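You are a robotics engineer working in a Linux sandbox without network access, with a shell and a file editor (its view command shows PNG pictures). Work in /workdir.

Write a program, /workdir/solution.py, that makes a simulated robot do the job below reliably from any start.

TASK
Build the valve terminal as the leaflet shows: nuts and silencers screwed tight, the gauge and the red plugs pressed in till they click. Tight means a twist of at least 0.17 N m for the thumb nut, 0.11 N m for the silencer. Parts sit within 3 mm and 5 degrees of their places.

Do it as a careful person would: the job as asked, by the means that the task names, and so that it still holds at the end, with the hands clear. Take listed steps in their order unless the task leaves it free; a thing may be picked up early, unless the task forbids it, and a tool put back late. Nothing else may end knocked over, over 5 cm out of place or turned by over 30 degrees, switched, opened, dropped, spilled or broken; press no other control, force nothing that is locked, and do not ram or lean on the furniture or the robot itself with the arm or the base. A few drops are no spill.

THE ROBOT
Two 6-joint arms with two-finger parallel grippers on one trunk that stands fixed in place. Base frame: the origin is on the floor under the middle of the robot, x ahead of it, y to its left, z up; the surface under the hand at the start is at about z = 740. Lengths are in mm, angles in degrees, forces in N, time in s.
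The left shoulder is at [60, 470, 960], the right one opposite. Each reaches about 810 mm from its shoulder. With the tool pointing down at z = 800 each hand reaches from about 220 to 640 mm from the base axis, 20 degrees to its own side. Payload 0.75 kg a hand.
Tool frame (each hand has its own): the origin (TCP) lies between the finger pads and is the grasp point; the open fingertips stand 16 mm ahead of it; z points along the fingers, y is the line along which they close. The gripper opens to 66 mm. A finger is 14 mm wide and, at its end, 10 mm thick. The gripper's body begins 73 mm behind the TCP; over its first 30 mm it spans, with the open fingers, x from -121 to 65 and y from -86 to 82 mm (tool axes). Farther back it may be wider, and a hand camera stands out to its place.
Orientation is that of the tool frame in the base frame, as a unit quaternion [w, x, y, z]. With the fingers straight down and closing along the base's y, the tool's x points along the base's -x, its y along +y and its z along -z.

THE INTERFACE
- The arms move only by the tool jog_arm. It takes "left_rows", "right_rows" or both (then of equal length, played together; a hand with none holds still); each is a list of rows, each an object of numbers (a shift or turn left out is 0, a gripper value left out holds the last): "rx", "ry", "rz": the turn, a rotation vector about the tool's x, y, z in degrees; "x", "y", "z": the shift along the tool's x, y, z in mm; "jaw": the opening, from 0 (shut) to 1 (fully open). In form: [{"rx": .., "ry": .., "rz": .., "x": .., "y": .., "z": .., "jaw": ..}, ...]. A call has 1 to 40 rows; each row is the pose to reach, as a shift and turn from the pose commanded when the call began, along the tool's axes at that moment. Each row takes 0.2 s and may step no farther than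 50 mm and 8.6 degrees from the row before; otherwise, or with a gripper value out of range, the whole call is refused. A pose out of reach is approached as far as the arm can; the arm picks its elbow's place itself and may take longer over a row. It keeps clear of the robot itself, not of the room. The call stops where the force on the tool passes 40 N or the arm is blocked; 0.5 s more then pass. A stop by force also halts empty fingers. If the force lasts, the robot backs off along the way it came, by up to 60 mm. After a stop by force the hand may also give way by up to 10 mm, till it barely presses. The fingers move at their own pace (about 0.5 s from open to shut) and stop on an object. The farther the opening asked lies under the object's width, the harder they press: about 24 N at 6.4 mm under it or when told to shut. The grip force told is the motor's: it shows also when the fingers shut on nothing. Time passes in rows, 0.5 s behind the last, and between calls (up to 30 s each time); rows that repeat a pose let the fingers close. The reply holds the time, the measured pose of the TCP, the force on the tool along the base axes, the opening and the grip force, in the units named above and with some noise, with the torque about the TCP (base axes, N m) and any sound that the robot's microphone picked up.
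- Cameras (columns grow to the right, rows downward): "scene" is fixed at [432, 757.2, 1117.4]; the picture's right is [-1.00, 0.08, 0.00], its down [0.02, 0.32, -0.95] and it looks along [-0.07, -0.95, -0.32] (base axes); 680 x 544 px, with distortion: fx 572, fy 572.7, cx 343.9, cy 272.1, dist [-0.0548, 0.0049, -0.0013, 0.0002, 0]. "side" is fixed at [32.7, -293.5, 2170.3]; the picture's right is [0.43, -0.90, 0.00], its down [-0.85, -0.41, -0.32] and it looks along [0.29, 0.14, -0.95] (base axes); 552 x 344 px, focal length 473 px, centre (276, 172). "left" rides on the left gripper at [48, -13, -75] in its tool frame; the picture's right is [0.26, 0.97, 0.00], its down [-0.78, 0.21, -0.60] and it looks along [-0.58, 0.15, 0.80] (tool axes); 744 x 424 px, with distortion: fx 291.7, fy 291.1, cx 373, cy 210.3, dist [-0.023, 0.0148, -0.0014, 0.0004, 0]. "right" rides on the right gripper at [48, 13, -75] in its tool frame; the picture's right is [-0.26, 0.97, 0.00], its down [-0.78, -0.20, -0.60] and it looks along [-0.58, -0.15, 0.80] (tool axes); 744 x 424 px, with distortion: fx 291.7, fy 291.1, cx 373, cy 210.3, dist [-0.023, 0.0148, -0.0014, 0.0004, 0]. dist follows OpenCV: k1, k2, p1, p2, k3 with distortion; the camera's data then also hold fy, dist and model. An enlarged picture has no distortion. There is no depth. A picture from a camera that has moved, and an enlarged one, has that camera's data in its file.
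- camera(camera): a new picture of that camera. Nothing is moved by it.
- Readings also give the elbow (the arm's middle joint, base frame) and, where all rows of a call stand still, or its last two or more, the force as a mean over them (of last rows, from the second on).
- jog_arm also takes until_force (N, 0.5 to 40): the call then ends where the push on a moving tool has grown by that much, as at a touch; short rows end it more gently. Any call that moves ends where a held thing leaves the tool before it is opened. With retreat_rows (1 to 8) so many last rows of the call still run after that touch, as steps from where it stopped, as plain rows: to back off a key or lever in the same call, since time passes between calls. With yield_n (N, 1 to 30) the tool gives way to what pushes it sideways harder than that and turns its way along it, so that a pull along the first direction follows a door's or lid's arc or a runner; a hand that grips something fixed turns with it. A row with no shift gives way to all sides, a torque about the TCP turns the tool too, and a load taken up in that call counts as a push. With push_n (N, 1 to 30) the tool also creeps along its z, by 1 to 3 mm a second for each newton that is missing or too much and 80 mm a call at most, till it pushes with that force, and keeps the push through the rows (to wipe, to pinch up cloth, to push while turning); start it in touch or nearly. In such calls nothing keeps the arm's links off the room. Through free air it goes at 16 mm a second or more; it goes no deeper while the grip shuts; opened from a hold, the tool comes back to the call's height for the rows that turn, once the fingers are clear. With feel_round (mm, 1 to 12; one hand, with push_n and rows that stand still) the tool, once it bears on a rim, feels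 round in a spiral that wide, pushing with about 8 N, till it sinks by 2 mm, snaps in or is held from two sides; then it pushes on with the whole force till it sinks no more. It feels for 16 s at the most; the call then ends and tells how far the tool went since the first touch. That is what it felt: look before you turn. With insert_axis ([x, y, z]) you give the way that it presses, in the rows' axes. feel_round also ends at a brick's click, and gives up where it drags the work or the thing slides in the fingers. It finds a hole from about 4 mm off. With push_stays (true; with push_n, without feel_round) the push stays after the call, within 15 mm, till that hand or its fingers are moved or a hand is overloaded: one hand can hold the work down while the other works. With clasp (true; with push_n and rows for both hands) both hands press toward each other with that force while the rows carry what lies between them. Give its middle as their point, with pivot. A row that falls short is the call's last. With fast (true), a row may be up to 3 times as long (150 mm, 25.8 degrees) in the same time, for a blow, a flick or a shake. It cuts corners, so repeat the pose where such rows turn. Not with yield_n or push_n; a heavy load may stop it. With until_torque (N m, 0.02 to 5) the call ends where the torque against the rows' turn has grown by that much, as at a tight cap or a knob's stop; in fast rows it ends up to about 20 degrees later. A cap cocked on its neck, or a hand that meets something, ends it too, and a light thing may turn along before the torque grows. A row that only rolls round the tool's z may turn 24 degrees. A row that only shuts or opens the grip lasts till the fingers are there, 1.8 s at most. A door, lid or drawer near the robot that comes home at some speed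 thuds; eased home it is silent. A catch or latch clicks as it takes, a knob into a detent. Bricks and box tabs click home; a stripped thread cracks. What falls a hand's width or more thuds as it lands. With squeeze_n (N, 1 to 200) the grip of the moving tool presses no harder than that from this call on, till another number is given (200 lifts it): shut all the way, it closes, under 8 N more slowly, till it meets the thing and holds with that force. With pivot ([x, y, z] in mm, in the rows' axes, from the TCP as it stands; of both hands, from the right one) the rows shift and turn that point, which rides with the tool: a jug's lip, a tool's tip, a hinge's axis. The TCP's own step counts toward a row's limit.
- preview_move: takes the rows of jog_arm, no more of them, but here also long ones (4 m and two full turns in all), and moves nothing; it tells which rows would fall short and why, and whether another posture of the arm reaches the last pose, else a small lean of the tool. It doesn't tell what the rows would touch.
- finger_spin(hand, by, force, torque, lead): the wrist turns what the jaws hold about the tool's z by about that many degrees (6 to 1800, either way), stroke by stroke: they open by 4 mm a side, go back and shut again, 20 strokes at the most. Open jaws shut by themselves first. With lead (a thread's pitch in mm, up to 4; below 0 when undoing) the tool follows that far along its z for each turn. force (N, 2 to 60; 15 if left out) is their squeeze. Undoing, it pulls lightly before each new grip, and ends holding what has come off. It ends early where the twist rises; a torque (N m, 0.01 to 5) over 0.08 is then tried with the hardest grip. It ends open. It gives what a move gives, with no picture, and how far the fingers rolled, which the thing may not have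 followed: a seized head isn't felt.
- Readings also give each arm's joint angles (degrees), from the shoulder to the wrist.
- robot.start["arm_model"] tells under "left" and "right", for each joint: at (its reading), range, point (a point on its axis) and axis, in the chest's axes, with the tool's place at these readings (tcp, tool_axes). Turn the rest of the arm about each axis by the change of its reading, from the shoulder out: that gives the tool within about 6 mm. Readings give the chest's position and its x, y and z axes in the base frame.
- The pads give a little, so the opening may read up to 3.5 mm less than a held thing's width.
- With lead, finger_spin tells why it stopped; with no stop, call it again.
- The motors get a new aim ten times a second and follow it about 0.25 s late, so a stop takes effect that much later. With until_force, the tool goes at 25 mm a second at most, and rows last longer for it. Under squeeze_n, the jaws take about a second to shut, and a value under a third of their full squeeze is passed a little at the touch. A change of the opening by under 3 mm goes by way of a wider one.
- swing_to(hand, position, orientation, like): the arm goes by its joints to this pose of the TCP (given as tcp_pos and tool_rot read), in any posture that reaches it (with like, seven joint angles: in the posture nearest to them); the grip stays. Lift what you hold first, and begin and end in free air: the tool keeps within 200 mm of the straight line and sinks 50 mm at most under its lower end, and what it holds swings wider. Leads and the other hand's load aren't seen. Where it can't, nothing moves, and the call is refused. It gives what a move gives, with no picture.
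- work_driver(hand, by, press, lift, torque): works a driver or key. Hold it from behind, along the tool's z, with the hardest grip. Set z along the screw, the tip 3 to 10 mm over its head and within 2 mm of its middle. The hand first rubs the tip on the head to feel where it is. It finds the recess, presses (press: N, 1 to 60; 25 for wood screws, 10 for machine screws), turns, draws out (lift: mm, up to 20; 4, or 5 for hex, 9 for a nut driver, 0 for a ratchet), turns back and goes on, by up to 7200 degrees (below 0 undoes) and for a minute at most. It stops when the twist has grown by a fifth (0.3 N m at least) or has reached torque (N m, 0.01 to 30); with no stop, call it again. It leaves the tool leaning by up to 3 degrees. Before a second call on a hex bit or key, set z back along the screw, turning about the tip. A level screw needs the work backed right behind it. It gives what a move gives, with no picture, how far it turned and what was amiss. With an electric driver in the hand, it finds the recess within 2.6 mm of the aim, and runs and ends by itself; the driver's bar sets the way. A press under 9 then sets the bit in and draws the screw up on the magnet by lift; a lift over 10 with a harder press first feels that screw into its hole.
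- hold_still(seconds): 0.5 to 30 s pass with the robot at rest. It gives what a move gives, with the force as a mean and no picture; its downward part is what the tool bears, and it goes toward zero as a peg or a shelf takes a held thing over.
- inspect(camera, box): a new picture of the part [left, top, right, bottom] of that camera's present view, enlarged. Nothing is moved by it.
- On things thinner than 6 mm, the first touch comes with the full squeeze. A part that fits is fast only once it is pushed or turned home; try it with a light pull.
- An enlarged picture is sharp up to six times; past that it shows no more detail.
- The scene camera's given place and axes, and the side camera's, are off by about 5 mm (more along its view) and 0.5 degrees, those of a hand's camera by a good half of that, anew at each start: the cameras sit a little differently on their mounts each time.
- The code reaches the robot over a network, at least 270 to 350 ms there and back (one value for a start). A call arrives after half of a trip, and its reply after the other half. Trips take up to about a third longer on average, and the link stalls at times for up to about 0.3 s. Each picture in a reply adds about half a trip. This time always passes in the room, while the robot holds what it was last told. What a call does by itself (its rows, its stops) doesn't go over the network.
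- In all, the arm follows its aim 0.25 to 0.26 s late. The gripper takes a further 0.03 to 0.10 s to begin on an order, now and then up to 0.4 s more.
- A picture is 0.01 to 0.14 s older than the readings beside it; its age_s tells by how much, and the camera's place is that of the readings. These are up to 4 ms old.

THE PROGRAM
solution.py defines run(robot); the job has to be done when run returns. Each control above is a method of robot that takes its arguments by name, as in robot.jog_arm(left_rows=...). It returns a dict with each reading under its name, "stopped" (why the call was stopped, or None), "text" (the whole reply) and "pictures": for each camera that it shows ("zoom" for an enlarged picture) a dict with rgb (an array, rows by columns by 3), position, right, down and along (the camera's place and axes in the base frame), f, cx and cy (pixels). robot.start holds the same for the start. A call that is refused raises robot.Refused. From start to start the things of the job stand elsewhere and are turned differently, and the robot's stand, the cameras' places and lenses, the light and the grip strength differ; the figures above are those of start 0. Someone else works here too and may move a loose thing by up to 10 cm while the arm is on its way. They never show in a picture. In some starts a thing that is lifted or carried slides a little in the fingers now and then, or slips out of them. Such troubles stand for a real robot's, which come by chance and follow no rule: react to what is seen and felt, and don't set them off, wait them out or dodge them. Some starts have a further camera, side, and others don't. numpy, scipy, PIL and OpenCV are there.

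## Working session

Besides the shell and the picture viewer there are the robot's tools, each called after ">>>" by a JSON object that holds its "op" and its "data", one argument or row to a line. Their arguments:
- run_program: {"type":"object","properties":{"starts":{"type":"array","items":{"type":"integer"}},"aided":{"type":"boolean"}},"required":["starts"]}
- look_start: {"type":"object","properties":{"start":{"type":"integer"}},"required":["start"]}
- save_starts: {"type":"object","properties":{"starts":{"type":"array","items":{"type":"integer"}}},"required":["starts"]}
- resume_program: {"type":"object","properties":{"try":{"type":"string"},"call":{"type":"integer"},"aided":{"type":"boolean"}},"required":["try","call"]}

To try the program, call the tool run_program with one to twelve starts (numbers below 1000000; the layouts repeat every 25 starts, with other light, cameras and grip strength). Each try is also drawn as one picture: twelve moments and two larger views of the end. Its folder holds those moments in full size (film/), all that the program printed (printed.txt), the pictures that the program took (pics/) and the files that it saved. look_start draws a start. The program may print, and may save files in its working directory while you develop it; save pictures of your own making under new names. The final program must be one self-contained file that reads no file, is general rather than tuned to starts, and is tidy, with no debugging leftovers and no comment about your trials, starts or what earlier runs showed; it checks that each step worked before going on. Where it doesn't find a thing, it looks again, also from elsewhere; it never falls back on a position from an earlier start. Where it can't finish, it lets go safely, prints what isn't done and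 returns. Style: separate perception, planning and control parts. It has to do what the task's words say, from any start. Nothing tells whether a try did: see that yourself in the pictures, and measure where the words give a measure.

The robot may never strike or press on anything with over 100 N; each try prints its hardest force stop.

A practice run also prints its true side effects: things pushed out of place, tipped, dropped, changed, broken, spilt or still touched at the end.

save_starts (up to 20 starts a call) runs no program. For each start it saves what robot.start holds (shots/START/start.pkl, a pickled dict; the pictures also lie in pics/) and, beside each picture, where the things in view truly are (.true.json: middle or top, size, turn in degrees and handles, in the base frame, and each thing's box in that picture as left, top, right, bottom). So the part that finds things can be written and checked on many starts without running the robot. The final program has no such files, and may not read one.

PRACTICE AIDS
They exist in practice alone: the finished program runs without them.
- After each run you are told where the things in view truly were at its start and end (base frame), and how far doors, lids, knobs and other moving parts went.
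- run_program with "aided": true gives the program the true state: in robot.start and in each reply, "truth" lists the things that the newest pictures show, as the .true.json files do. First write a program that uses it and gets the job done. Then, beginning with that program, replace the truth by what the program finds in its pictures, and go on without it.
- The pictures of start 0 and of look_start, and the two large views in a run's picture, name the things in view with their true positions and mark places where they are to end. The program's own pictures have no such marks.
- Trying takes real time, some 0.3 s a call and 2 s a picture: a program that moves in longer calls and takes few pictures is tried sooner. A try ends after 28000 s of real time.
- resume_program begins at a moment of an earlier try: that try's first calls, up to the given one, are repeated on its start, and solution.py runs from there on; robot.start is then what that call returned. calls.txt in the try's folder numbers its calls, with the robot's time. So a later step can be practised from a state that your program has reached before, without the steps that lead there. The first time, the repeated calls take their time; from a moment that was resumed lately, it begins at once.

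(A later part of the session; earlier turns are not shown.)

```bash
cd /workdir && cat src/42* src/44* src/46*
```

```text
# ======================================================================================
# Perception: where the hands and their cameras truly are
# ======================================================================================

def read_pose(reply, hand):
    w, x, y, z = reply[hand + "_tool_rot"]
    return pose(reply[hand + "_tcp_pos"], Rotation.from_quat([x, y, z, w]).as_matrix())


class Calibration:
    """Each joint's offset, each camera's shift on its mount and the manifold's pose, from sightings of the manifold."""

    ARM_DOUBT = (1.5, 1.5, 2.0, 4.0, 4.0, 4.0, 2.5, 2.5, 2.5, 0.3, 0.3, 0.3)
    MANIFOLD_DOUBT = (200.0, 200.0, 1.0, 0.005, 0.005, 20.0)
    AHEAD = pose((400, -60, TABLE_TOP + MANIFOLD_HEIGHT))
    MISFIT = spread(0.3, 0.3, 0.3, 0.12, 0.12, 0.1)

    def __init__(self, start):
        self.linkages = {hand: Linkage(hand, start) for hand in HANDS}
        self.nominal_mounts = {hand: inverse(read_pose(start, hand)) @ Picture(start["pictures"][hand]).frame
                               for hand in HANDS}
        self.prior = spread(*(2 * self.ARM_DOUBT + self.MANIFOLD_DOUBT))
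        self.covariance = self.prior
        self.values = np.zeros(30)
        self.sightings = []

    def offsets(self, hand):
        return self.values[12 * HANDS.index(hand):][:6]

    def mount(self, hand):
        return self.nominal_mounts[hand] @ twist_pose(self.values[12 * HANDS.index(hand) + 6:][:6])

    def tool(self, hand, joints):
        return self.linkages[hand].forward(joints + self.offsets(hand))

    def joints_for(self, hand, tools):
        return self.linkages[hand].backward(tools) - self.offsets(hand)

    def camera(self, hand, joints):
        return self.tool(hand, joints) @ self.mount(hand)

    def joints_of_picture(self, hand, picture, near):
        return self.linkages[hand].backward(picture.frame @ inverse(self.nominal_mounts[hand]), near)

    def knows(self, hand):
        return sum(sighting[0] == hand for sighting in self.sightings)

    @property
    def station(self):
        return self.AHEAD @ twist_pose(self.values[24:])

    def _predict(self, hand, joints):
        """The manifold's pose in the camera's frame, and how each value moves it in its own frame."""
        seen = inverse(self.camera(hand, joints)) @ self.station
        jacobian = np.zeros((6, 30))
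        first = 12 * HANDS.index(hand)
        twists = self.linkages[hand].twists(joints + self.offsets(hand))
        jacobian[:, first:first + 6] = -adjoint(inverse(self.station)) @ twists
        jacobian[:, first + 6:first + 12] = -adjoint(inverse(seen))
        jacobian[:, 24:] = np.eye(6)
        return seen, jacobian

    def expect(self, hand, joints):
        """The manifold's pose in the camera's frame, with its covariance."""
        seen, jacobian = self._predict(hand, joints)
        return seen, jacobian @ self.covariance @ jacobian.T + 4 * self.MISFIT

    def learn(self, hand, joints, fit):
        weight = np.linalg.inv(np.linalg.inv(fit.information + 1e-6 * np.eye(6)) + self.MISFIT)
        self.sightings.append((hand, joints, fit.frame, weight))
        for _ in range(6):
            information = np.linalg.inv(self.prior)
            pull = -information @ self.values
            for hand, joints, frame, weight in self.sightings:
                seen, jacobian = self._predict(hand, joints)
                miss = pose_twist(inverse(seen) @ frame)
                if len(self.sightings) > 8:
                    weight = weight / (1 + miss @ weight @ miss / 30)
                information += jacobian.T @ weight @ jacobian
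                pull += jacobian.T @ weight @ miss
            self.covariance = np.linalg.inv(information)
            step = self.covariance @ pull
            self.values = self.values + step
            if np.abs(step).max() < 0.2:
                break


def onto_level(picture, camera, pixels, height):
    """Where the rays through the pixels meet the level plane at that height."""
    rays = picture.rays(np.asarray(pixels, float)) @ camera[:3, :3].T
    return camera[:3, 3] + rays * ((height - camera[2, 3]) / np.minimum(rays[..., 2:], -1e-3))


def find_port_grid(picture, camera):
    """The manifold's pose in the camera's frame, from the two rows of blue ports; None when they don't show."""
    red, green, blue = np.moveaxis(picture.rgb.astype(np.float32) + 8, 2, 0)
    mask = (blue > 1.4 * red) & (blue > 1.12 * green) & (blue > 60)
    stats = cv2.connectedComponentsWithStats(mask.astype(np.uint8))[2][1:]
    whole = picture.shows(stats[:, :2], 1) & picture.shows(stats[:, :2] + stats[:, 2:4], 1)
    stats = stats[whole & (stats[:, 4] > 15) & (stats[:, 4] < 2500)]
    pixels = stats[:, :2] + (stats[:, 2:4] - 1) / 2
    top = TABLE_TOP + MANIFOLD_HEIGHT
    spots = onto_level(picture, camera, pixels, top + PORT_TOP) @ [1, 1j, 0]
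    ports = grid(PORTS, VALVE_PLACES, [PORT_TOP - 0.5])
    gaskets = grid((-12, 4, 20), VALVE_PLACES, [0])[None] + 6 * Y
    pattern = (ports - ports[0]) @ [1, 1j, 0]
    lens = np.array([[picture.f, 0, picture.centre[0]], [0, picture.f, picture.centre[1]], [0, 0, 1]])
    best, darkest = None, 0.9
    for first, last in itertools.permutations(spots, 2):
        scale = (last - first) / pattern[4]
        misses = np.abs((first + scale * pattern)[:, None] - spots)
        met = misses.min(1) < 6
        if not 0.7 < abs(scale) < 1.4 or met.sum() < 9:
            continue
        guess = inverse(camera) @ pose((first.real, first.imag, top)) @ yawed(np.angle(scale, True)) @ pose(-ports[0])
        vector, shift = cv2.solvePnPRefineLM(ports[met], pixels[misses.argmin(1)[met]], lens, None,
                                             cv2.Rodrigues(guess[:3, :3])[0], guess[:3, 3:].copy())
        frame = pose(shift[:, 0], cv2.Rodrigues(vector)[0])
        brightness = np.mean(picture.colours_at(picture.project(apply(frame, gaskets)), 1)[..., 0])
        beside = np.mean(picture.colours_at(picture.project(apply(frame, gaskets + 8 * Y)), 0.5)[..., 0])
        if brightness / beside < darkest:
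            best, darkest = frame, brightness / beside
    return best


# ======================================================================================
# Perception: what is known of the table
# ======================================================================================

@dataclass(eq=False)
class Part:
    kind: Kind
    frame: np.ndarray


class World:
    """The station, the leaflet and the loose parts.

    `seated` tells for each step whose part is in place how far above its seat it stands. `turned_home` holds the
    steps whose parts have been screwed down, and `fast` those whose parts have clicked in or been found tight."""

    def __init__(self, calibration):
        self.calibration = calibration
        self.leaflet = None
        self.loose = []
        self.seated = {}
        self.turned_home = set()
        self.fast = set()

    @property
    def station(self):
        return self.calibration.station

    def fixtures(self, without=None):
        return ([Body(shape, self.station) for shape in (MANIFOLD, BENCH) if shape is not without]
                + [Body(step.kind.shape, self.station @ raised(step.seat, height))
                   for step, height in self.seated.items() if step is not without])

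    def bodies(self, without=None):
        """All that is known, save one shape, seated step or loose part."""
        return (self.fixtures(without) + ([] if self.leaflet is None else [Body(LEAFLET, self.leaflet)])
                + [Body(part.kind.shape, part.frame) for part in self.loose if part is not without])

    def wanted(self, kind):
        """How many parts of this kind should still lie about."""
        return sum(step.kind is kind and step not in self.seated for step in STEPS)

    def loose_of(self, kind):
        return [part for part in self.loose if part.kind is kind]

    def astray(self, step):
        """The loose parts of the step's kind that lie on its seat, though not as they should."""
        seat = apply(self.station @ step.seat, step.kind.shape.middle)
        return [part for part in self.loose_of(step.kind)
                if np.linalg.norm((apply(part.frame, part.kind.shape.middle) - seat)[:2]) < 13]

    def expect_seated(self, step):
        """Takes the step's part to be in place till a look tells otherwise."""
        self.loose = [part for part in self.loose if part not in self.astray(step)]
        self.seated.setdefault(step, step.start_height)

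    def unseat(self, step, offset):
        """The step's part is not in place: it lies at that pose in the seat's frame, or (None) somewhere else."""
        del self.seated[step]
        self.turned_home.discard(step)
        self.fast.discard(step)
        if offset is not None:
            self.loose.append(Part(step.kind, self.station @ step.seat @ offset))

    def is_done(self, step):
        return step in self.seated and (step.fixing == "set" or step in self.fast)

    def neighbour(self, part):
        """The loose part that lies closest to this one's middle."""
        middle = apply(part.frame, part.kind.shape.middle)
        return min((other for other in self.loose if other is not part), default=part,
                   key=lambda other: np.linalg.norm(apply(other.frame, other.kind.shape.corners) - middle, axis=1).min())

    def levels_under(self, eye, ray):
        """The heights of the level faces on which a thing may rest that is seen along the ray."""
        levels = []
        for solid in MANIFOLD.solids[:2] + BENCH.solids[::-1]:
            level = apply(self.station, solid.top[0])[2]
            point = apply(inverse(self.station), eye + ray * (level + 12 - eye[2]) / ray[2])[:2]
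            inside = min(np.min(point - solid.top[0, :2]), np.min(solid.top[2, :2] - point))
            levels += [level] * bool(inside > -3)
            if inside > 15:
                break
        return levels

    def take_stock(self, views):
        """Finds the leaflet and all loose parts anew."""
        found = find_leaflet(views, self.station)
        self.leaflet = self.leaflet if found is None else found
        if self.leaflet is not None:
            for view in views:
                view.add(Body(LEAFLET, self.leaflet), colours_known=False)
        self.loose = [Part(kind, frame) for kind in KINDS if self.wanted(kind)
                      for frame in find_parts(views, kind, self.wanted(kind), self.levels_under)]


class Eye:
    """What the camera on one hand tells of the station, of a loose part and of the part in the hand."""

    def __init__(self, robot, arm, world):
        self.robot, self.arm, self.world = robot, arm, world
        self.hand, self.calibration = arm.hand, world.calibration
        self.mat_colour = np.array(MAT)
        self.pictures = []

    @property
    def camera(self):
        return self.calibration.camera(self.hand, self.arm.joints)

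    def _fingers(self):
        return Body(Shape(finger_solids(self.arm.opening)), self.arm.tool)

    def shoot(self, focus=None, margin=14.0):
        """Takes a picture, and an enlarged one of the body in focus."""
        wide = Picture(self.robot.camera(camera=self.hand)["pictures"][self.hand])
        self.arm.joints = self.calibration.joints_of_picture(self.hand, wide, self.arm.joints)
        if wide.mat_colour() is not None:
            self.mat_colour = wide.mat_colour()
        self.pictures = [wide]
        if focus is not None:
            shape = focus.shape
            around = shape.middle + (shape.corners - shape.middle) * (1 + margin / shape.radius)
            pixels = wide.project(apply(inverse(self.camera) @ focus.frame, around))
            size = wide.size * np.clip(np.max(np.ptp(pixels, axis=0) / wide.size), 1 / 6, 1)
            corner = np.clip((pixels.min(0) + pixels.max(0) - size) / 2, 0, wide.size - size)
            if size[0] < 0.85 * wide.size[0]:
                box = np.r_[corner, corner + size].round().astype(int).tolist()
                self.pictures.append(Picture(self.robot.inspect(camera=self.hand, box=box)["pictures"]["zoom"]))
        for picture in self.pictures:
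            picture.balance(self.mat_colour)

    def view(self):
        """A new wide picture in which to look for loose parts."""
        self.shoot()
        view = View(self.pictures[0], self.camera)
        view.add(self._fingers(), colours_known=False)
        for body in self.world.fixtures():
            view.add(body)
        return view

    def _fit(self, shape, guess, prior, others, slack, pictures=None):
        """Fits a shape to the last pictures; `guess` and `others` are given in the base frame, the fit in the camera's."""
        back = inverse(self.camera)
        others = [Body(body.shape, back @ body.frame) for body in others + [self._fingers()]]
        fit = fit_shape(pictures or self.pictures, shape, back @ guess, prior, others, back[:3, 2], slack)
        note_fit(self, shape, back @ guess, fit, others)
        return fit

    def _fit_part(self, kind, guess, doubts, axes, others, slack):
        """The pose of a part near a guess, or None. Each doubt is tried in turn, along these axes, till one fits well."""
        into_part, best = np.kron(np.eye(2), guess[:3, :3].T @ axes), None
        for doubt in doubts:
            prior = into_part @ spread(*doubt) @ into_part.T
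            fit = self._fit(kind.shape, guess, prior, others, max(slack, 2 * doubt[0]), self.pictures[::-1])
            if best is None or fit.support > best.support + 0.04:
                best = fit
            if best.support > 0.68:
                break
        if best.support < 0.45 or best.samples < 40:
            return None
        if kind is GAUGE and best.frame[:3, 2] @ unit(best.frame[:3, 3]) < -0.3:
            best.frame = best.frame @ yawed(dial_turn(self.pictures[-1], best.frame))
        return self.camera @ best.frame

    def station(self, held=()):
        """The station's pose as the last pictures show it, or None. Each sighting improves the calibration."""
        if self.calibration.knows(self.hand):
            seen, prior = self.calibration.expect(self.hand, self.arm.joints)
        else:
            seen, prior = find_port_grid(self.pictures[0], self.camera), spread(4, 4, 8, 5, 8, 2)
            if seen is None:
                return None
        for slack in (2 * np.sqrt(prior[0, 0] + prior[1, 1]), 3):
            shift = self.camera @ seen @ inverse(self.world.station)
            others = [Body(body.shape, shift @ body.frame) for body in self.world.fixtures(without=MANIFOLD)]
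            fit = self._fit(MANIFOLD, self.camera @ seen, prior, others + list(held), slack)
            seen = fit.frame
            if slack < 4 and fit.support > 0.72:
                self.calibration.learn(self.hand, self.arm.joints, fit)
                return self.camera @ fit.frame
        return None

    def loose_part(self, part):
        """Where a loose part lies, from near by; None when it is not there."""
        self.shoot(Body(part.kind.shape, part.frame))
        frame = self._fit_part(part.kind, part.frame, [(5, 5, 1.5, 0.4, 0.4, 5), (7, 7, 4, 5, 5, 10)], np.eye(3),
                               self.world.bodies(without=part), 10)
        note_truth("loose", part.kind, frame, self)
        return frame

    def shoot_load(self, load):
        self.shoot(load, margin=18)

    def station_past(self, load):
        """The station's pose in new pictures of the held part, or else the pose that is known."""
        in_tool = inverse(self.arm.tool) @ load.frame
        self.shoot_load(load)
        station = self.station([Body(load.shape, self.arm.tool @ in_tool)])
        return self.world.station if station is None else station

    def held_part(self, kind, guess):
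        """Where the last pictures show the part in the hand; None when they don't."""
        tool = self.arm.tool
        doubts = [(1.5, 0.7, 0.7 if kind.is_round else 1.5, 0.7, 2, 2), (5, 1.5, 5, 2, 10, 6)]
        frame = self._fit_part(kind, guess, doubts, tool[:3, :3], self.world.bodies(), 3)
        if frame is not None and kind is NUT:
            # Its sides merge with the black fingers, so the picture gives its direction but not its distance.
            middle, expected = (apply(place, kind.shape.middle) for place in (frame, guess))
            ray = middle - self.camera[:3, 3]
            frame = moved(frame, ray * ((expected - middle) @ tool[:3, 2]) / (ray @ tool[:3, 2]))
        note_truth("held", kind, frame, self)
        return frame

    def seated_part(self, step):
        """The pose of the step's part in the frame of its seat; None when it isn't near where it should be."""
        place = raised(step.seat, self.world.seated[step])
        self.shoot(Body(step.kind.shape, self.world.station @ place))
        station = self.station()
        station = self.world.station if station is None else station
        doubts = [(0.4, 0.4, 2, 1.5, 1.5, 1.5), (4, 4, 6, 8, 8, 8)]
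        frame = self._fit_part(step.kind, station @ place, doubts, np.eye(3), self.world.bodies(without=step), 3)
        note_truth("seat", step.kind, frame, self)
        return None if frame is None else inverse(station @ step.seat) @ frame
```

```bash
cd /workdir && cat src/50*
```

```text
# ======================================================================================
# Planning: clear ways for the hands
# ======================================================================================

FINGER_POINTS = skin(FINGER_ENDS + finger_solids(0), 8)
HOUSING_POINTS = skin(HOUSING, 26)


def finger_points(opening):
    return FINGER_POINTS + np.outer(np.sign(FINGER_POINTS[:, 1]), Y) * opening / 2


class Terrain:
    """Maps of how high things stand, seen from above, with their outlines widened by three margins."""

    TIGHT, NEAR, WIDE = 1.0, 6.0, 13.0
    CORNER, SIZE = np.array([100, -900]), np.array([950, 1500])

    def __init__(self, bodies):
        pieces = [apply(body.frame, np.r_[solid.bottom, solid.top])
                  for body in bodies + [Body(DECK, np.eye(4))] for solid in body.shape.solids if not solid.painted]
        self.maps = {margin: np.full(self.SIZE[::-1], TABLE_TOP, np.float32)
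                     for margin in (self.TIGHT, self.NEAR, self.WIDE)}
        for corners in sorted(pieces, key=lambda corners: corners[:, 2].max()):
            outline = cv2.convexHull(np.round(corners[:, :2] - self.CORNER).astype(np.int32))
            for margin, heights in self.maps.items():
                cv2.fillConvexPoly(heights, outline, corners[:, 2].max())
                cv2.polylines(heights, [outline], True, corners[:, 2].max(), int(2 * margin))

    def height(self, points, margin):
        x, y = (np.clip(points[..., axis] + (0.5 - self.CORNER[axis]), 0, self.SIZE[axis] - 1).astype(int)
                for axis in (0, 1))
        return self.maps[margin][y, x]

    def gap(self, points, margin):
        """How high above the terrain the lowest point of each set stays."""
        return np.min(points[..., 2] - self.height(points, margin), axis=-1)

    def lift(self, points):
        """How far each set of points must rise to pass over all that is known, and over any part that has been moved."""
        return 24 - np.minimum(self.gap(points, self.WIDE), points[..., 2].min(-1) - TABLE_TOP - 36)

    def crowding(self, tools, opening, give=0.0):
        """A cost for each pose of a hand that comes down from above; infinite where it would touch something."""
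        costs = np.full(len(tools), np.inf)
        for first in range(0, len(tools), 2000):
            chosen = np.arange(first, min(first + 2000, len(tools)))
            chosen = chosen[self.gap(apply(tools[chosen], HOUSING_POINTS), self.WIDE) > 6 - give]
            fingers = apply(tools[chosen], finger_points(opening))
            costs[chosen] = np.where(self.gap(fingers, self.TIGHT) > -give,
                                     np.clip((2.5 - self.gap(fingers, self.NEAR)) / 6, 0, 1), np.inf)
        return costs

    def free_rolls(self, tool, opening, most):
        """The first and last of the longest run of rolls, up to `most` either way, in which the hand touches nothing."""
        rolls = span(most, 3)
        is_free = np.isfinite(self.crowding(tool @ yawed(rolls), opening))
        runs = [run[free] for run, free in zip(*(np.split(values, np.nonzero(~is_free)[0]) for values in (rolls, is_free)))]
        longest = max(runs, key=len)
        return (longest[0], longest[-1]) if len(longest) else (0.0, 0.0)


def route(terrain, linkage, start, goal, points):
    """Poses of the tool from one set of joint angles to another, lifted so that `points` of it stay clear."""
    count = int(np.abs((goal - start) * [2, 2, 2, 1, 1, 0.7]).max() / 5) + 2
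    tools = np.array([linkage.forward(joints) for joints in np.linspace(start, goal, count)])
    floor = uniform_filter1d(maximum_filter1d(tools[:, 2, 3] + terrain.lift(apply(tools, points)), 9), 7)
    return raised(tools, np.maximum(floor - tools[:, 2, 3], 0))


def view_pose(calibration, hand, target, distance, yaw, tilt):
    """A pose of the hand in which its camera sees the target above the fingers, leaned till the arm reaches it."""
    tool = hand_pose((0, 0, 0), yaw if hand == "right" else -yaw, tilt)
    tool = moved(tool, -apply(tool @ calibration.mount(hand), distance * unit(np.array([0, -0.4, 1]))))
    sideways = unit(np.cross(target - calibration.linkages[hand].shoulder, Z))
    tools = pose(target) @ turned(sideways, np.arange(0, 45, 5)) @ tool
    joints = calibration.joints_for(hand, tools)
    return tools[np.argmax((joints[:, 2] > 35) & (joints[:, 4] > 15))]


# ======================================================================================
# Planning: grasps, and where to set a part down when no one grasp brings it to its seat
# ======================================================================================

@dataclass
class Grasp:
    """The tool's pose in a part's frame, and the part's width between the fingers."""
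    tool: np.ndarray
    width: float


@dataclass
class Pick:
    """How to take a part: the hand, its pose and its opening on the way down, and how the part will sit in it."""
    hand: str
    tool: np.ndarray
    opening: float
    grasp: Grasp
    cost: float


@functools.cache
def grasps_of(kind):
    """All grasps to choose from: the tool's poses, the widths, and a cost that favours a deep hold."""
    tools, widths, costs = [], [], []
    for pinch in kind.pinches:
        closing = pose(rotation=turn_between(Y, pinch.axis))
        across = kind.is_round and pinch.axis[2] == 0
        flips = yawed(np.arange(0, 360, 15)) @ closing if across else closing @ yawed([0, 180])
        extra = np.hypot(*pinch.point[:2]) / 10 + 2 * (kind.is_round and not across)
        for overlap, cost in ((10.0, 0.0), (5.5, 0.2), (1.7, 0.7), (0.2, 1.5)):
            leans = turned(Y, np.arange(0, 360, 7.5)) @ pose((0, 0, overlap - FINGERTIP))
            more = (pose(pinch.point) @ flips[:, None] @ leans).reshape(-1, 4, 4)
            tools.append(more)
            widths += [pinch.width] * len(more)
            costs += [cost + extra] * len(more)
    return np.concatenate(tools), np.array(widths), np.array(costs)


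def strain(joints, tools):
    """A cost for each posture: a stretched arm and a slanting hand are less exact."""
    _, shoulder, elbow, forearm, pitch, roll = np.abs(np.moveaxis(joints, -1, 0))
    slant = np.degrees(np.arccos(np.clip(-tools[..., 2, 2], -1, 1)))
    cost = (np.maximum(75 - elbow, 0) / 30) ** 2 + (slant / 45) ** 2 + (forearm / 90) ** 2 + (roll / 330) ** 2
    cost += np.maximum(shoulder - 64, 0) ** 2 / 10
    possible = (shoulder < 69.2) & (elbow > 26) & (elbow < 155) & (forearm < 90) & (abs(pitch - 66) < 50) & (roll < 160)
    return np.where(possible, cost, np.inf)


class Plan:
    """The cheapest chain of picks and placings that brings a loose part to its step's seat.

    `places` are the poses in which the part may be let go, the seats first, and `to_go` is what it costs from there.
    Without a step, any free place will do that lies away from the part `away_from`."""

    STOP_COST = 2.5
    SEAT_WEIGHT = 3.0
    PICK_ROOM, SEAT_ROOM = 16.0, 8.0

    def __init__(self, world, part, step, away_from=None):
        self.part, self.step, self.kind, self.away_from = part, step, part.kind, away_from
        self.calibration, self.station = world.calibration, world.station
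        self.terrain = Terrain(world.bodies(without=part))
        self.grasps, self.widths, self.grasp_costs = grasps_of(self.kind)
        seats = np.zeros((0, 4, 4))
        if step is not None:
            seats = world.station @ step.seat @ yawed(np.arange(0, 360, self.kind.alike or 15))
        self.seats = len(seats)
        self.places = np.concatenate([seats, self._stops(world.station)])
        self.to_go = np.where((np.arange(len(self.places)) < self.seats) | (step is None), 0.0, np.inf)
        costs = self._place_costs(self.grasps, self.widths) + self.grasp_costs / 2
        for _ in range(4):
            self.onward = np.min(costs + self.to_go[:, None], axis=1)
            self.to_go = np.minimum(self.to_go, self.STOP_COST + np.min(costs + self.onward[:, None], axis=(0, 2)))

    def _stops(self, station):
        """Free poses on the mat, at spots that are handy for the left hand, for the right one and for both."""
        spots = apply(station, grid(np.arange(MAT_X[0] + 45, 300, 15), np.arange(-520, MAT_Y[1] - 60, 15),
                                    [-MANIFOLD_HEIGHT]))
        room = np.concatenate([circle(radius, 0) for radius in np.arange(5, min(self.kind.shape.radius, 25) + 18, 10)])
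        spots = spots[self.terrain.gap(spots[:, None] + room, Terrain.WIDE) > -2]
        if self.away_from is not None:
            spots = spots[np.linalg.norm(spots - self.away_from.frame[:3, 3], axis=1) > self.away_from.kind.shape.radius + 90]
        left, right = (np.linalg.norm((spots - linkage.shoulder)[:, :2], axis=1)
                       for linkage in self.calibration.linkages.values())
        detour = np.linalg.norm(spots - station[:3, 3], axis=1) / 4
        rests = self.kind.rests()
        frames = (yawed(np.arange(0, 360, 30))[:, None] @ rests[:1 if self.part.frame[2, 2] > 0.9 else 2]).reshape(-1, 4, 4)
        outline, stops = skin(self.kind.shape.solids, 12), []
        for awkwardness in (np.abs(left - 430) + detour, np.abs(right - 430) + detour, np.maximum(left, right)):
            taken = []
            for spot in spots[np.argsort(awkwardness)]:
                if all(np.linalg.norm(spot - other) > 55 for other in taken):
                    points = apply(moved(frames, spot), outline)
                    on_mat = apply(inverse(station), points)[..., 0].min(1) > MAT_X[0] - 0.25 * self.kind.shape.radius
                    free = on_mat & (self.terrain.height(points, Terrain.WIDE).max(1) < spot[2] + 2)
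                    stops += list(moved(frames[free], spot))
                    taken += [spot] * int(free.any())
                    if len(taken) == 2:
                        break
        return np.reshape(stops, (-1, 4, 4))

    def _costs(self, frames, grasps, openings, slant, give=0.0):
        """Costs by hand, frame and grasp of the hand being there, slanting by at most so much."""
        costs = np.full((len(HANDS), len(frames), len(grasps)), np.inf)
        upright = frames[:, 2, :3] @ grasps[:, :3, 2].T < -np.cos(np.radians(slant))
        level = np.abs(frames[:, 2, :3] @ grasps[:, :3, 1].T) < 0.13 + 0.1 * give
        for opening in np.unique(openings):
            frame, grasp = np.nonzero(upright & level & (openings == opening))
            tools = frames[frame] @ grasps[grasp]
            strains = np.array([strain(self.calibration.joints_for(hand, tools), tools) for hand in HANDS])
            reached = np.isfinite(strains).any(0)
            strains[:, reached] += self.terrain.crowding(tools[reached], min(opening, FULL_OPENING), give)
            costs[:, frame, grasp] = strains
        return costs

    def _place_costs(self, grasps, widths, give=0.0):
        stops = self._costs(self.places[self.seats:], grasps, widths + self.PICK_ROOM, 58, give)
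        if self.step is None:
            return stops
        slant = (31 if self.step.fixing == "set" else 2) + 2 * give
        seats = self._costs(self.places[:self.seats], grasps, widths + self.SEAT_ROOM, slant, give) * self.SEAT_WEIGHT
        return np.concatenate([seats, stops], axis=1)

    def _poses_when_held(self):
        """Where the part may be once the fingers have shut, each with the least opening and a cost.

        A long part that is out of reach as it lies is taken askew: the closing fingers turn it and rake it in."""
        frame, shape = self.part.frame, self.kind.shape
        yield frame, 0.0, 0.0
        if self.kind.is_round or frame[2, 2] < 0.9:
            return
        middle, outline = apply(frame, shape.middle), skin(shape.solids, 12)
        narrow = self.kind.pinches[0]
        for size, side, rake in itertools.product((0, 10, 20, 30, 40), (1, -1), (0, 1, -1)):
            sine, cosine = np.sin(np.radians(size)), np.cos(np.radians(size))
            spare = FULL_OPENING / 2 - (narrow.width / 2 + 18 * sine) / cosine - 5
            shift = rake * spare * about(Z, side * size) @ frame[:3, :3] @ narrow.axis
            sweep = pose(middle + np.linspace(0 * Z, shift, 12)) @ yawed(np.linspace(0, side * size, 12)) @ moved(frame, -middle)
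            if spare > 0 and self.terrain.gap(apply(sweep[3:], outline), Terrain.NEAR).min() > -3:
                yield sweep[-1], FULL_OPENING, 1.5 + size / 10 + abs(rake) / 2

    def pick(self, hands_now):
        """The best way to take the part, or None. `hands_now` gives the pose in which each hand is."""
        best = None
        for frame, opening, cost in self._poses_when_held():
            if best is not None and best.cost < cost + 3:
                continue
            openings = np.clip(self.widths + self.PICK_ROOM, opening, FULL_OPENING)
            costs = cost + self._costs(frame[None], self.grasps, openings, 58)[:, 0] + self.onward + self.grasp_costs / 2
            if opening:
                costs[:, self.widths != self.widths[0]] = np.inf
            tools = frame @ self.grasps
            for index, hand in enumerate(HANDS):
                likeness = np.einsum("nij,ij->n", tools[:, :3, :3], hands_now[hand][:3, :3])
                costs[index] += 0.15 * np.sqrt(np.maximum(3 - likeness, 0))
            index, grasp = np.unravel_index(costs.argmin(), costs.shape)
            if costs[index, grasp] < (np.inf if best is None else best.cost):
                best = Pick(HANDS[index], tools[grasp], openings[grasp], Grasp(self.grasps[grasp], self.widths[grasp]),
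                            costs[index, grasp])
        return best

    def place(self, hand, grasp):
        """Where to bring the part as it is held now, and whether that is its seat; None when nowhere will do."""
        costs = self._place_costs(grasp.tool[None], np.array([grasp.width]), give=1.5)[HANDS.index(hand), :, 0]
        index = np.argmin(costs + np.minimum(self.to_go, 100))
        return (self.places[index], index < self.seats) if np.isfinite(costs[index]) else (None, False)

    def anywhere(self, hand, grasp):
        """A pose low over a free spot for a part that is held in a way in which it can't be stood up."""
        tools = hand_pose(self.places[self.seats:, :3, 3])
        points = np.r_[apply(inverse(grasp.tool), skin(self.kind.shape.solids, 12)), finger_points(grasp.width)]
        rise = -self.terrain.gap(apply(tools, points), Terrain.NEAR)
        tools = raised(tools, rise)
        costs = np.minimum(strain(self.calibration.joints_for(hand, tools), tools), 100) + rise
        return tools[costs.argmin()] @ inverse(grasp.tool)


@dataclass
class Strokes:
    """How a hand screws a part: its pose when the part is home and the wrist unrolled, and its free range of roll."""
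    tool: np.ndarray
    opening: float
    first: float
    last: float

    ROOM, MOST_ROLL = 14.0, 162.0

    @classmethod
    def plan(cls, world, hand, step):
        calibration = world.calibration
        tool = hand_pose(apply(world.station @ step.seat, (0, 0, step.thread.hold + FINGERTIP)))
        tool = tool @ yawed(-calibration.joints_for(hand, tool)[5] * calibration.linkages[hand].sense[5])
        opening, terrain = step.kind.pinches[0].width + cls.ROOM, Terrain(world.bodies(without=step))
        runs = [terrain.free_rolls(raised(tool, -spare), opening + 2.5 * spare, cls.MOST_ROLL) for spare in (2, 1, 0, -2)]
        return cls(tool, opening, *next((run for run in runs if run[1] - run[0] > 60), (-45.0, 45.0)))
```

```bash
cd /workdir && cat src/60*
```

```text
# ======================================================================================
# Control: one arm, whose joints rest short of their aim by their friction
# ======================================================================================

class Trouble(Exception):
    """Something did not go as planned."""


def quaternion(rotation):
    x, y, z, w = Rotation.from_matrix(rotation).as_quat()
    return [float(w), float(x), float(y), float(z)]


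class Arm:
    """`aim` is what the joints were last told, `joints` what they read, and `tool` is where the hand truly is.

    `way` is the direction in which each joint last moved, and `heard` gathers the sounds picked up."""

    RUN_UP = np.array([0.4, 0.7, 0.8, 0.8, 0.8, 0.8])
    STIFFNESS = np.array([1.5, 4.6, 4.0, 0.25, 0.65, 0.25])
    MOST_SHOULDER = 69.8
    REFUSED = "refused"
    CENTRE = np.zeros(3)

    def __init__(self, robot, hand, calibration):
        self.robot, self.hand, self.calibration = robot, hand, calibration
        self.linkage = calibration.linkages[hand]
        self.heard = ""
        self.free_twists = [0.07] * 3
        self._read(robot.start)
        self.aim = self.joints
        self.way = np.ones(6)

    def _read(self, reply):
        coarse = np.delete(reply[self.hand + "_joint angles"], 2)
        fine = self.linkage.backward(read_pose(reply, self.hand), coarse)
        self.joints = coarse if np.abs(fine - coarse).max() > 1 else fine
        self.opening = reply[self.hand + "_gripper_width"]
        self.is_squeezing = reply[self.hand + "_finger_force"] > 5
        self.torque = np.array(reply[self.hand + "_wrist_torque"])
        self.heard += str(reply.get("heard") or "")

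    @property
    def tool(self):
        return self.calibration.tool(self.hand, self.joints)

    def joints_for(self, tools):
        return self.calibration.joints_for(self.hand, tools)

    @property
    def roll(self):
        """The wrist's reading, counted in the way that tightens a screw."""
        return self.joints[5] * self.linkage.sense[5]

    def roll_for(self, tool):
        return self.joints_for(tool)[5] * self.linkage.sense[5]

    @property
    def twist(self):
        """The torque against tightening, the wrist's own friction included."""
        return -self.torque @ self.tool[:3, 2]

    @property
    def friction(self):
        """The twist that shows when the wrist rolls against nothing."""
        return float(np.clip(np.median(self.free_twists), 0.04, 0.15))

    @property
    def has_clicked(self):
        """Whether a part has been heard to snap in, and not to pop out since."""
        return self.heard.rfind("snap") > self.heard.rfind("pop")

    def _lag(self, way, joints):
        """How far beyond their aim joints rest that have been rising (way 1) or falling (-1), or on average (0)."""
        reach = self.linkage.reach(joints)
        rising = np.array([-0.15, 0.002 * (reach - 330), -0.08, -0.22, -0.15, -0.2])
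        falling = np.array([0.17, 0.0055 * reach, 0.8, 0.18, 0.28, 0.2])
        return (rising * (1 + way) + falling * (1 - way)) / 2

    def _within_range(self, aim):
        return np.clip(aim, [-170, -100, 16, -170, 5, -172], [170, self.MOST_SHOULDER, 172, 170, 124, 172])

    def jog(self, rows, **options):
        """Returns why the move was stopped or refused, if it was."""
        try:
            reply = self.robot.jog_arm(**{self.hand + "_rows": rows}, **options)
        except self.robot.Refused:
            return self.REFUSED
        self._read(reply)
        return reply["stopped"]

    def _settle(self, stopped, aim):
        """Takes note of the aim with which a move ended; one that was stopped or fell short is a trouble."""
        self.aim = aim
        if stopped or np.abs(self.joints - aim).max() > 8:
            self.aim = self.joints
            self._swing_to(self.resting_aim(self.joints))
            raise Trouble(f"the {self.hand} arm did not get where it should ({stopped or 'it fell short'})")

    def _swing_to(self, aim):
        """Returns why the move was stopped or refused, if it was."""
        tool = self.linkage.forward(aim)
        try:
            reply = self.robot.swing_to(hand=self.hand, position=tool[:3, 3].tolist(),
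                                        orientation=quaternion(tool[:3, :3]), like=np.insert(aim, 2, 0).tolist())
        except self.robot.Refused:
            return self.REFUSED
        self._read(reply)
        self.aim = self.joints if reply["stopped"] else aim
        return reply["stopped"]

    def play(self, aims, opening=None):
        """Sends joint aims as rows, with more rows between those that lie far apart."""
        steps, last = [], self.aim
        for aim in map(self._within_range, aims):
            tools = [self.linkage.forward(joints) for joints in np.linspace(last, aim, 5)]
            change = 4 * np.max([np.abs(pose_twist(inverse(a) @ b)) for a, b in itertools.pairwise(tools)], axis=0)
            count = int(max(np.linalg.norm(change[:3]) / 44, np.linalg.norm(change[3:]) / 7.7,
                            np.abs(aim - last).max() / 8)) + 1
            steps += list(np.linspace(last, aim, count + 1)[1:])
            last = aim
        for first in range(0, len(steps), 40):
            back = inverse(self.linkage.forward(self.aim))
            rows = [dict(zip(("x", "y", "z", "rx", "ry", "rz"), pose_twist(back @ self.linkage.forward(aim)).tolist()))
                    for aim in steps[first:first + 40]]
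            if opening is not None:
                rows[0]["jaw"] = float(np.clip(opening / FULL_OPENING, 0, 1))
            self._settle(self.jog(rows), steps[first:first + 40][-1])

    def swing(self, aim):
        """Aims at these joint angles by the robot's own means, which is more exact than rows and makes the aim known."""
        aim = self._within_range(aim)
        stopped = self._swing_to(aim)
        if stopped == self.REFUSED:
            self.play([aim] * 2)
        else:
            self._settle(stopped, aim)

    def follow(self, path, opening=None):
        """Follows joint angles, each joint's aim leading it by its lag."""
        aims, turning_point = [], self.joints
        for joints in path:
            self.way = np.where((joints - turning_point) * self.way < -0.15, -self.way, self.way)
            turning_point = np.where((joints - turning_point) * self.way > 0, joints, turning_point)
            aims.append(joints - self._lag(self.way, joints))
        self.play(aims + aims[-1:], opening)

    def go_straight(self, tool, step=9.0):
        begin = self.tool
        change = pose_twist(inverse(begin) @ tool)
        count = int(max(np.linalg.norm(change[:3]) / step, np.linalg.norm(change[3:]) / 5)) + 1
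        self.follow([self.joints_for(begin @ twist_pose(change * share)) for share in np.linspace(0, 1, count + 1)[1:]])

    def travel(self, tools, goal, opening=None):
        """Goes straight up to the first pose, along them all and straight down to the goal."""
        if tools[0, 2, 3] > self.tool[2, 3] + 4:
            self.go_straight(tools[0])
        self.follow(self.joints_for(tools[1:]), opening)
        if tools[-1, 2, 3] > goal[2, 3] + 2:
            self.go_straight(goal)

    def _jacobian(self, tip):
        """How one degree of each joint shifts the tip (a point in the tool's frame) and turns the tool."""
        twists = self.linkage.twists(self.joints + self.calibration.offsets(self.hand))
        return adjoint(pose(-apply(self.tool, tip))) @ twists

    def arrive(self, tool, tip=CENTRE):
        """Comes to the pose with a short run-up that leaves all joints ready to go on downward.

        Waist and forearm are left ready for opposite sides, so that `steer` can go either way."""
        goal = self.joints_for(tool)
        way = np.where(self.joints_for(raised(tool, -10)) - goal < -0.05, -1.0, 1.0)
        shifts = self._jacobian(tip)[:3]
        way[:3] = -way[3] * np.sign(shifts[:, 0] @ shifts[:, 3]), 1, 1
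        self.swing(goal - way * self.RUN_UP - self._lag(-way, goal))
        self.swing(goal - self._lag(way, goal))
        self.way = way
        note("arrive", self.miss(tool, tip), self.joints - goal, self.joints - self.aim)

    def miss(self, tool, tip=CENTRE):
        """The shift of the tip and the turn that would bring the hand to the pose, in the base frame."""
        now = self.tool
        return np.r_[apply(tool, tip) - apply(now, tip), turn_vector(tool[:3, :3] @ now[:3, :3].T)]

    def height_over(self, tool, tip=CENTRE):
        return -self.miss(tool, tip)[2]

    def steer(self, tool, tip, lever):
        """Steps toward a near pose without turning any joint back. An error of yaw counts as at `lever` mm."""
        weights = np.array([1, 1, 0.4, 0.5, 0.5, np.radians(max(lever, 15))])
        steps = nnls(weights[:, None] * self._jacobian(tip) * self.way, weights * self.miss(tool, tip))[0]
        self.swing(self.aim + steps * self.way)
        note("steer", self.miss(tool, tip))

    def descend(self, tool, tip=CENTRE, lever=20.0, to=0.0, give=3.0):
        """Steers down till the tip is `to` mm above its place in that pose, or till something holds it back by `give`
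        mm. Returns the height that is left."""
        height, held_back = self.height_over(tool, tip), 0.0
        for _ in range(20):
            if height < to + 0.5 or held_back > give:
                break
            wanted = max(to, height - np.clip(0.55 * (height - to), 2.2, 12))
            self.steer(raised(tool, wanted), tip, lever)
            step, height = height - wanted, self.height_over(tool, tip)
            held_back = held_back + height - wanted if height - wanted > 0.5 * step else 0.0
        return height

    def resting_aim(self, joints):
        """The aim at which the arm stays at these joint angles and presses on nothing."""
        return joints - self._lag(0, joints)

    def relax(self):
        self.swing(self.resting_aim(self.joints))

    def lean(self, force):
        """Gets the arm ready to sink, pressing down with about that force."""
        aim = self.joints - self._lag(np.eye(6)[1], self.joints)
        self.swing(aim - np.degrees(self._jacobian(self.CENTRE)[2]) / 1000 * force / self.STIFFNESS)

    def grip(self, opening):
        self.play([self.aim] * 2, opening)

    def swivel(self, axis, angle):
        """Turns the hand about the z axis of that frame, keeping whatever push it has."""
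        tools = axis @ yawed(np.linspace(0, angle, int(abs(angle) / 7) + 2)) @ inverse(axis) @ self.tool
        self.play(self.joints_for(tools) + self.aim - self.joints)

    def _rolled_aim(self, by):
        return self.aim + np.eye(6)[5] * by * self.linkage.sense[5]

    def spin(self, by, pace, until_torque=None):
        """Rolls the hand by `pace` degrees a row; returns whether the torque stopped it."""
        rows = [{"rz": float(angle)} for angle in np.linspace(0, by, int(abs(by) / pace) + 2)[1:]]
        stopped = self.jog(rows, **({"until_torque": until_torque} if until_torque else {}))
        resisted = "torque grew" in str(stopped)
        if resisted:
            self._swing_to(self.resting_aim(self.joints))
        else:
            self._settle(stopped, self._rolled_aim(by))
            if by > 0:
                self.free_twists.append(self.twist)
        return resisted

    def wrench(self, by):
        """Rolls the hand a little further, and returns the twist that it then puts on what it holds."""
        self.swing(self._rolled_aim(by))
        return self.twist - self.friction

    def feel_in(self, force):
        """Lets the robot feel round for a hole and push the part in; returns whether it felt the part go in."""
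        stopped = self.jog([{}] * 3, push_n=force, feel_round=4)
        self.aim = self.joints
        self.relax()
        return "sank" in str(stopped)
```

```bash
cd /workdir && cat src/70*
```

```text
# ======================================================================================
# Control: what one hand does with its camera's help
# ======================================================================================

class Hand:
    """`part` is what the hand carries, by `grasp`; meanwhile it is not among the world's loose parts."""

    PARKING = {"left": hand_pose((330, 420, 1030)), "right": hand_pose((330, -480, 1030))}
    SEAT_VIEWS = ((190, 15, -10), (200, 60, -5), (210, -25, -15))
    OFFSETS = ((0, 0, 0), (0, 0, 0), (0.9, 0, 0), (-0.9, 0, 0), (0, 0.9, 0), (0, -0.9, 0))
    PUSHES = (12.0, 20.0)
    FIRST_STROKE = 150.0

    def __init__(self, robot, name, world):
        self.name, self.world = name, world
        self.arm = Arm(robot, name, world.calibration)
        self.eye = Eye(robot, self.arm, world)
        self.part, self.grasp = None, None

    @property
    def load(self):
        return Body(self.part.kind.shape, self.arm.tool @ inverse(self.grasp.tool))

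    @property
    def tip(self):
        """The held part's foot in the tool's frame."""
        return inverse(self.grasp.tool)[:3, 3]

    @property
    def lever(self):
        return 0.0 if self.part.kind.is_round else self.part.kind.shape.radius * 0.7

    def _outline(self, opening):
        points = [finger_points(opening), HOUSING_POINTS]
        if self.part is not None:
            points.append(apply(inverse(self.grasp.tool), skin(self.part.kind.shape.solids, 10)))
        return np.concatenate(points)

    def move_to(self, tool, opening=None, stay_clear=False):
        """Goes to the pose over all that is known, or to a clear pose straight above it."""
        arm, offsets = self.arm, self.world.calibration.offsets(self.name)
        terrain = Terrain(self.world.bodies())
        points = self._outline(max(arm.opening, opening or 0))
        if stay_clear:
            tool = raised(tool, max(terrain.lift(apply(tool, points)), 0))
        arm.travel(route(terrain, arm.linkage, arm.joints + offsets, arm.joints_for(tool) + offsets, points),
                   tool, opening)

    def rise(self):
        self.move_to(raised(self.arm.tool, 30), stay_clear=True)

    def park(self):
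        if np.linalg.norm(self.arm.miss(self.PARKING[self.name])[:3]) > 60:
            self.move_to(self.PARKING[self.name])

    def look_at(self, part, pick):
        """Where the part lies, as seen on the way to that pick."""
        self.move_to(pick.tool @ pose((0, 0, -60)), FULL_OPENING, stay_clear=True)
        frame = self.eye.loose_part(part)
        if frame is None:
            raise Trouble(f"the {part.kind.name} is not where it was")
        return frame

    def reach(self, tool, opening):
        """Brings the open fingers to that pose from above."""
        above = 6 - Terrain(self.world.bodies()).gap(apply(tool, finger_points(opening)), Terrain.WIDE)
        self.move_to(raised(tool, above), opening)
        self.lower(tool, above)

    def lower(self, tool, above):
        self.arm.arrive(raised(tool, above))
        if self.arm.descend(tool) > 4:
            raise Trouble(f"the {self.name} fingers met something on their way down")
        self.arm.relax()

    def pick_up(self, part, pick, tool):
        """Shuts the fingers on the part with the hand at `tool`, lifts it and sees how it is held."""
        arm = self.arm
        self.reach(tool, pick.opening)
        miss = inverse(tool) @ arm.tool
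        arm.grip(0)
        note("gripped", arm.opening, pick.grasp.width, pose_twist(miss))
        if not -4.5 < arm.opening - pick.grasp.width < (9 if pick.opening == FULL_OPENING else 2.5):
            arm.grip(pick.opening)
            raise Trouble(f"the fingers did not shut on the {part.kind.name} as they should")
        self.world.loose.remove(part)
        self.part, self.grasp = part, Grasp(pick.grasp.tool @ pose(miss[:3, 3] * [1, 0, 1]), pick.grasp.width)
        self.rise()
        self.eye.shoot_load(self.load)
        self._confirm_grasp()

    def _renew_grasp(self):
        """Takes the grasp from the last pictures; returns whether they show the part in the fingers."""
        frame = self.eye.held_part(self.part.kind, self.load.frame) if self.arm.opening > self.grasp.width - 5 else None
        if frame is not None:
            note("held", pose_twist(inverse(self.grasp.tool) @ inverse(frame) @ self.arm.tool))
            self.grasp = Grasp(inverse(frame) @ self.arm.tool, self.grasp.width)
        return frame is not None

    def _confirm_grasp(self):
        if not self._renew_grasp():
            raise Trouble(f"the {self.part.kind.name} does not show in the fingers")

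    def let_go(self, room):
        """Takes the load off what the fingers hold, opens them by that much and rises clear."""
        self.arm.relax()
        self.arm.grip(self.arm.opening + 1 + room)
        self.rise()

    def set_down(self, frame):
        """Lowers the held part onto a free spot till it touches; from higher up when it can't be seen well."""
        self.move_to(frame @ self.grasp.tool, stay_clear=True)
        self.eye.shoot_load(self.load)
        doubt = 5 if self._renew_grasp() else 15
        tool = frame @ self.grasp.tool
        self.move_to(raised(tool, 2 * doubt + 4))
        self.arm.arrive(raised(tool, 2 * doubt), self.tip)
        note("set down", self.arm.descend(tool, self.tip, self.lever, to=-doubt, give=1.5))
        self.part.frame = self.load.frame
        self.world.loose.append(self.part)
        self.part = None
        self.let_go(Plan.PICK_ROOM)

    def get_free(self):
        """Puts aside what the hand carries, and leaves it open and clear of all."""
        if self.part is not None and self.arm.opening > 4:
            self.rise()
            plan = Plan(self.world, self.part, None)
            frame, _ = plan.place(self.name, self.grasp)
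            self.set_down(plan.anywhere(self.name, self.grasp) if frame is None else frame)
        self.part = None
        if self.arm.is_squeezing:
            self.let_go(Plan.SEAT_ROOM)

    def install(self, step, seat):
        """Brings the held part into that pose in the station, or onto its thread there, and lets go."""
        enter = {"set": self._set, "press": self._press, "screw": self._start_thread}[step.fixing]
        if step.thread:
            strokes = Strokes.plan(self.world, self.name, step)
            roll = self.arm.roll_for(self.world.station @ seat @ self.grasp.tool)
            seat = seat @ yawed(roll - max(min(roll, strokes.last - self.FIRST_STROKE), strokes.first))
        for offset in self.OFFSETS:
            if enter(step, self._line_up(step, moved(seat, offset))):
                break
        else:
            raise Trouble(f"the {step.kind.name} does not go in")
        axis, self.part = self.load.frame, None
        self.world.seated[step] = step.start_height
        if step.thread:
            angle = min(strokes.last - self.arm.roll, self.FIRST_STROKE)
            self.arm.lean(Screwing.PRESS)
            self.arm.swivel(pose(axis[:3, 3]), -angle)
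            self.world.seated[step] -= step.thread.pitch * angle / 360
            note("first stroke", angle, strokes.first, strokes.last, self.arm.twist)
        self.let_go(Plan.SEAT_ROOM)
        if step.fixing == "press" and self.arm.has_clicked:
            self.world.fast.add(step)

    def _line_up(self, step, seat):
        """Brings the part close over the way into its seat; returns the hand's pose at which it would be home."""
        arm = self.arm
        self.move_to(raised(self.world.station @ seat @ self.grasp.tool, step.entry), stay_clear=True)
        station = self.eye.station_past(self.load)
        self._confirm_grasp()
        tool = station @ seat @ self.grasp.tool
        arm.arrive(raised(tool, arm.height_over(tool, self.tip) - 4), self.tip)
        arm.descend(tool, self.tip, self.lever, to=step.entry + 7)
        return self.eye.station_past(self.load) @ seat @ self.grasp.tool

    def _set(self, step, tool):
        """Lowers the part over its pins or studs; returns whether it went all the way."""
        for to, give, highest in ((step.entry - 4, 2.5, step.entry - 2.5), (-2, 6, 2.5)):
            height = self.arm.descend(tool, self.tip, self.lever, to, give)
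            note("set", to, height, self.arm.miss(tool, self.tip))
            if height > highest:
                return False
        return True

    def _press(self, step, tool):
        """Presses the part into its port; returns whether it clicked."""
        self.arm.heard = ""
        height = self.arm.descend(tool, self.tip, self.lever, to=step.entry - 3, give=1.5)
        note("press", height, self.arm.miss(tool, self.tip))
        for force in self.PUSHES:
            if not self.arm.has_clicked:
                self.arm.feel_in(force)
                note("pressed", force, self.arm.miss(tool, self.tip), self.arm.heard)
        return self.arm.has_clicked

    def _start_thread(self, step, tool):
        """Lowers the part till it bears on its thread; returns whether it got there."""
        length = step.thread.length
        height = self.arm.descend(tool, self.tip, self.lever, to=length - 1, give=2)
        note("thread", height, self.arm.miss(tool, self.tip))
        sank = self.arm.feel_in(self.PUSHES[0])
        note("felt", sank, self.arm.miss(tool, self.tip))
        return self.arm.height_over(tool, self.tip) < length + (3.5 if sank else 0.35 * (step.entry - length))

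    def check_seat(self, step):
        """Looks at the step's seat, from elsewhere too if need be, and notes in the world what is there."""
        world, sightings = self.world, []
        world.expect_seated(step)
        for view in self.SEAT_VIEWS:
            target = apply(world.station @ step.seat, (0, 0, 20))
            self.move_to(view_pose(world.calibration, self.name, target, *view), FULL_OPENING, stay_clear=True)
            offset = self.eye.seated_part(step)
            note("check", step, world.seated[step], None if offset is None else pose_twist(offset))
            if offset is not None and step.sits_right(offset) and (step.fixing != "press" or step in world.fast):
                world.seated[step] = max(offset[2, 3], 0.0)
                return
            sightings += [] if offset is None else [offset]
        if step not in world.fast or len(sightings) > 1:
            world.unseat(step, sightings[-1] if sightings else None)


# ======================================================================================
# Control: screwing
# ======================================================================================

class Screwing:
    """Turns a part that sits on its thread, stroke by stroke, with the hand upright over it."""

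    PRESS = 1.5
    RESISTANCE = 0.1
    WAITING_HEIGHT = 1.3
    EASING = 120.0

    def __init__(self, hand, step):
        self.hand, self.arm, self.world, self.step = hand, hand.arm, hand.world, step
        self.strokes = Strokes.plan(self.world, hand.name, step)
        self.height = self.world.seated[step]
        self.per_mm = 360 / step.thread.pitch
        self.has_hold = False

    def _count(self, begin):
        """Takes note of the turn since the wrist was at that roll."""
        self.height -= (self.arm.roll - begin) / self.per_mm
        self.world.seated[self.step] = max(self.height, 0.0)

    def _take_hold(self, roll):
        """Shuts the fingers on the part anew, with the wrist at that roll."""
        arm, strokes = self.arm, self.strokes
        tool = raised(strokes.tool, self.world.seated[self.step]) @ yawed(roll)
        if self.has_hold:
            arm.relax()
            arm.grip(strokes.opening)
            arm.swing(arm.resting_aim(arm.joints_for(tool)))
            note("back", arm.miss(tool), arm.twist)
            if not -1.5 < arm.height_over(tool) < 2.5 or np.hypot(*arm.miss(tool)[:2]) > 2.5:
                self.hand.lower(tool, 9)
        else:
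            self.hand.reach(tool, strokes.opening)
        arm.grip(0)
        note("hold", arm.miss(tool), arm.opening)
        self.has_hold = True
        if not -4 < arm.opening - self.step.kind.pinches[0].width < 2:
            raise Trouble(f"the fingers did not shut on {self.step} as they should")
        if self.height > self.step.thread.length - 1:
            arm.lean(self.PRESS)

    def _make_room(self, angle):
        """Takes a new hold unless the present one can be turned onward by that angle."""
        if not self.has_hold or self.strokes.last - self.arm.roll < angle:
            self._take_hold(self.strokes.first)

    def _turn_down(self, to):
        """Turns the part down to that height, slowly near its seat; returns whether it resisted before."""
        while (self.height - to) * self.per_mm > 10:
            self._make_room(20)
            begin, free = self.arm.roll, (self.height - 0.8) * self.per_mm
            most, pace = (free, 22) if free > 30 else (225, 6)
            angle = min(most, (self.height - to) * self.per_mm, self.strokes.last - begin)
            resisted = self.arm.spin(angle, pace, self.RESISTANCE)
            self._count(begin)
            note("spin", angle, pace, self.arm.roll - begin, resisted, self.height, self.arm.twist, self.arm.miss(raised(self.strokes.tool, self.height))[:3], self.arm.opening)
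            if resisted:
                return True
        return False

    def _wrench(self):
        """Turns on in small steps till the part has held its twist thrice; returns the twists that it held."""
        self._make_room(30)
        begin, twists = self.arm.roll, np.zeros(0)
        while len(twists) < 5 and np.sum(twists > 1.1 * self.step.thread.twist) < 3:
            twists = np.r_[twists, self.arm.wrench(6)]
        self._count(begin)
        note("wrench", twists, self.arm.friction, self.arm.roll - begin, self.arm.miss(raised(self.strokes.tool, self.height))[:3], self.arm.opening, self.arm.heard)
        self.arm.relax()
        return twists

    def tighten(self):
        """Turns the part home; returns whether it then held the twist that counts as tight."""
        twist, slips = self.step.thread.twist, 0
        while slips < 3 and self._turn_down(-2.0):
            twists = self._wrench()
            if np.sum(twists > 1.1 * twist) >= 2:
                return True
            slips += np.median(twists) > 0.5 * twist
        return False

    def run_near(self):
        """Turns the part down till it stands a little above its seat."""
        for _ in range(5):
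            if not self._turn_down(self.WAITING_HEIGHT):
                return

    def run_home_and_ease(self):
        """Turns the part home and a little way back."""
        self.tighten()
        self.height, angle = 0.0, self.EASING
        while angle > 10:
            if self.arm.roll - self.strokes.first < 20:
                self._take_hold(min(self.strokes.first + angle + 5, self.strokes.last))
            begin = self.arm.roll
            self.arm.spin(max(-angle, self.strokes.first - begin), 12)
            self._count(begin)
            angle -= begin - self.arm.roll
```

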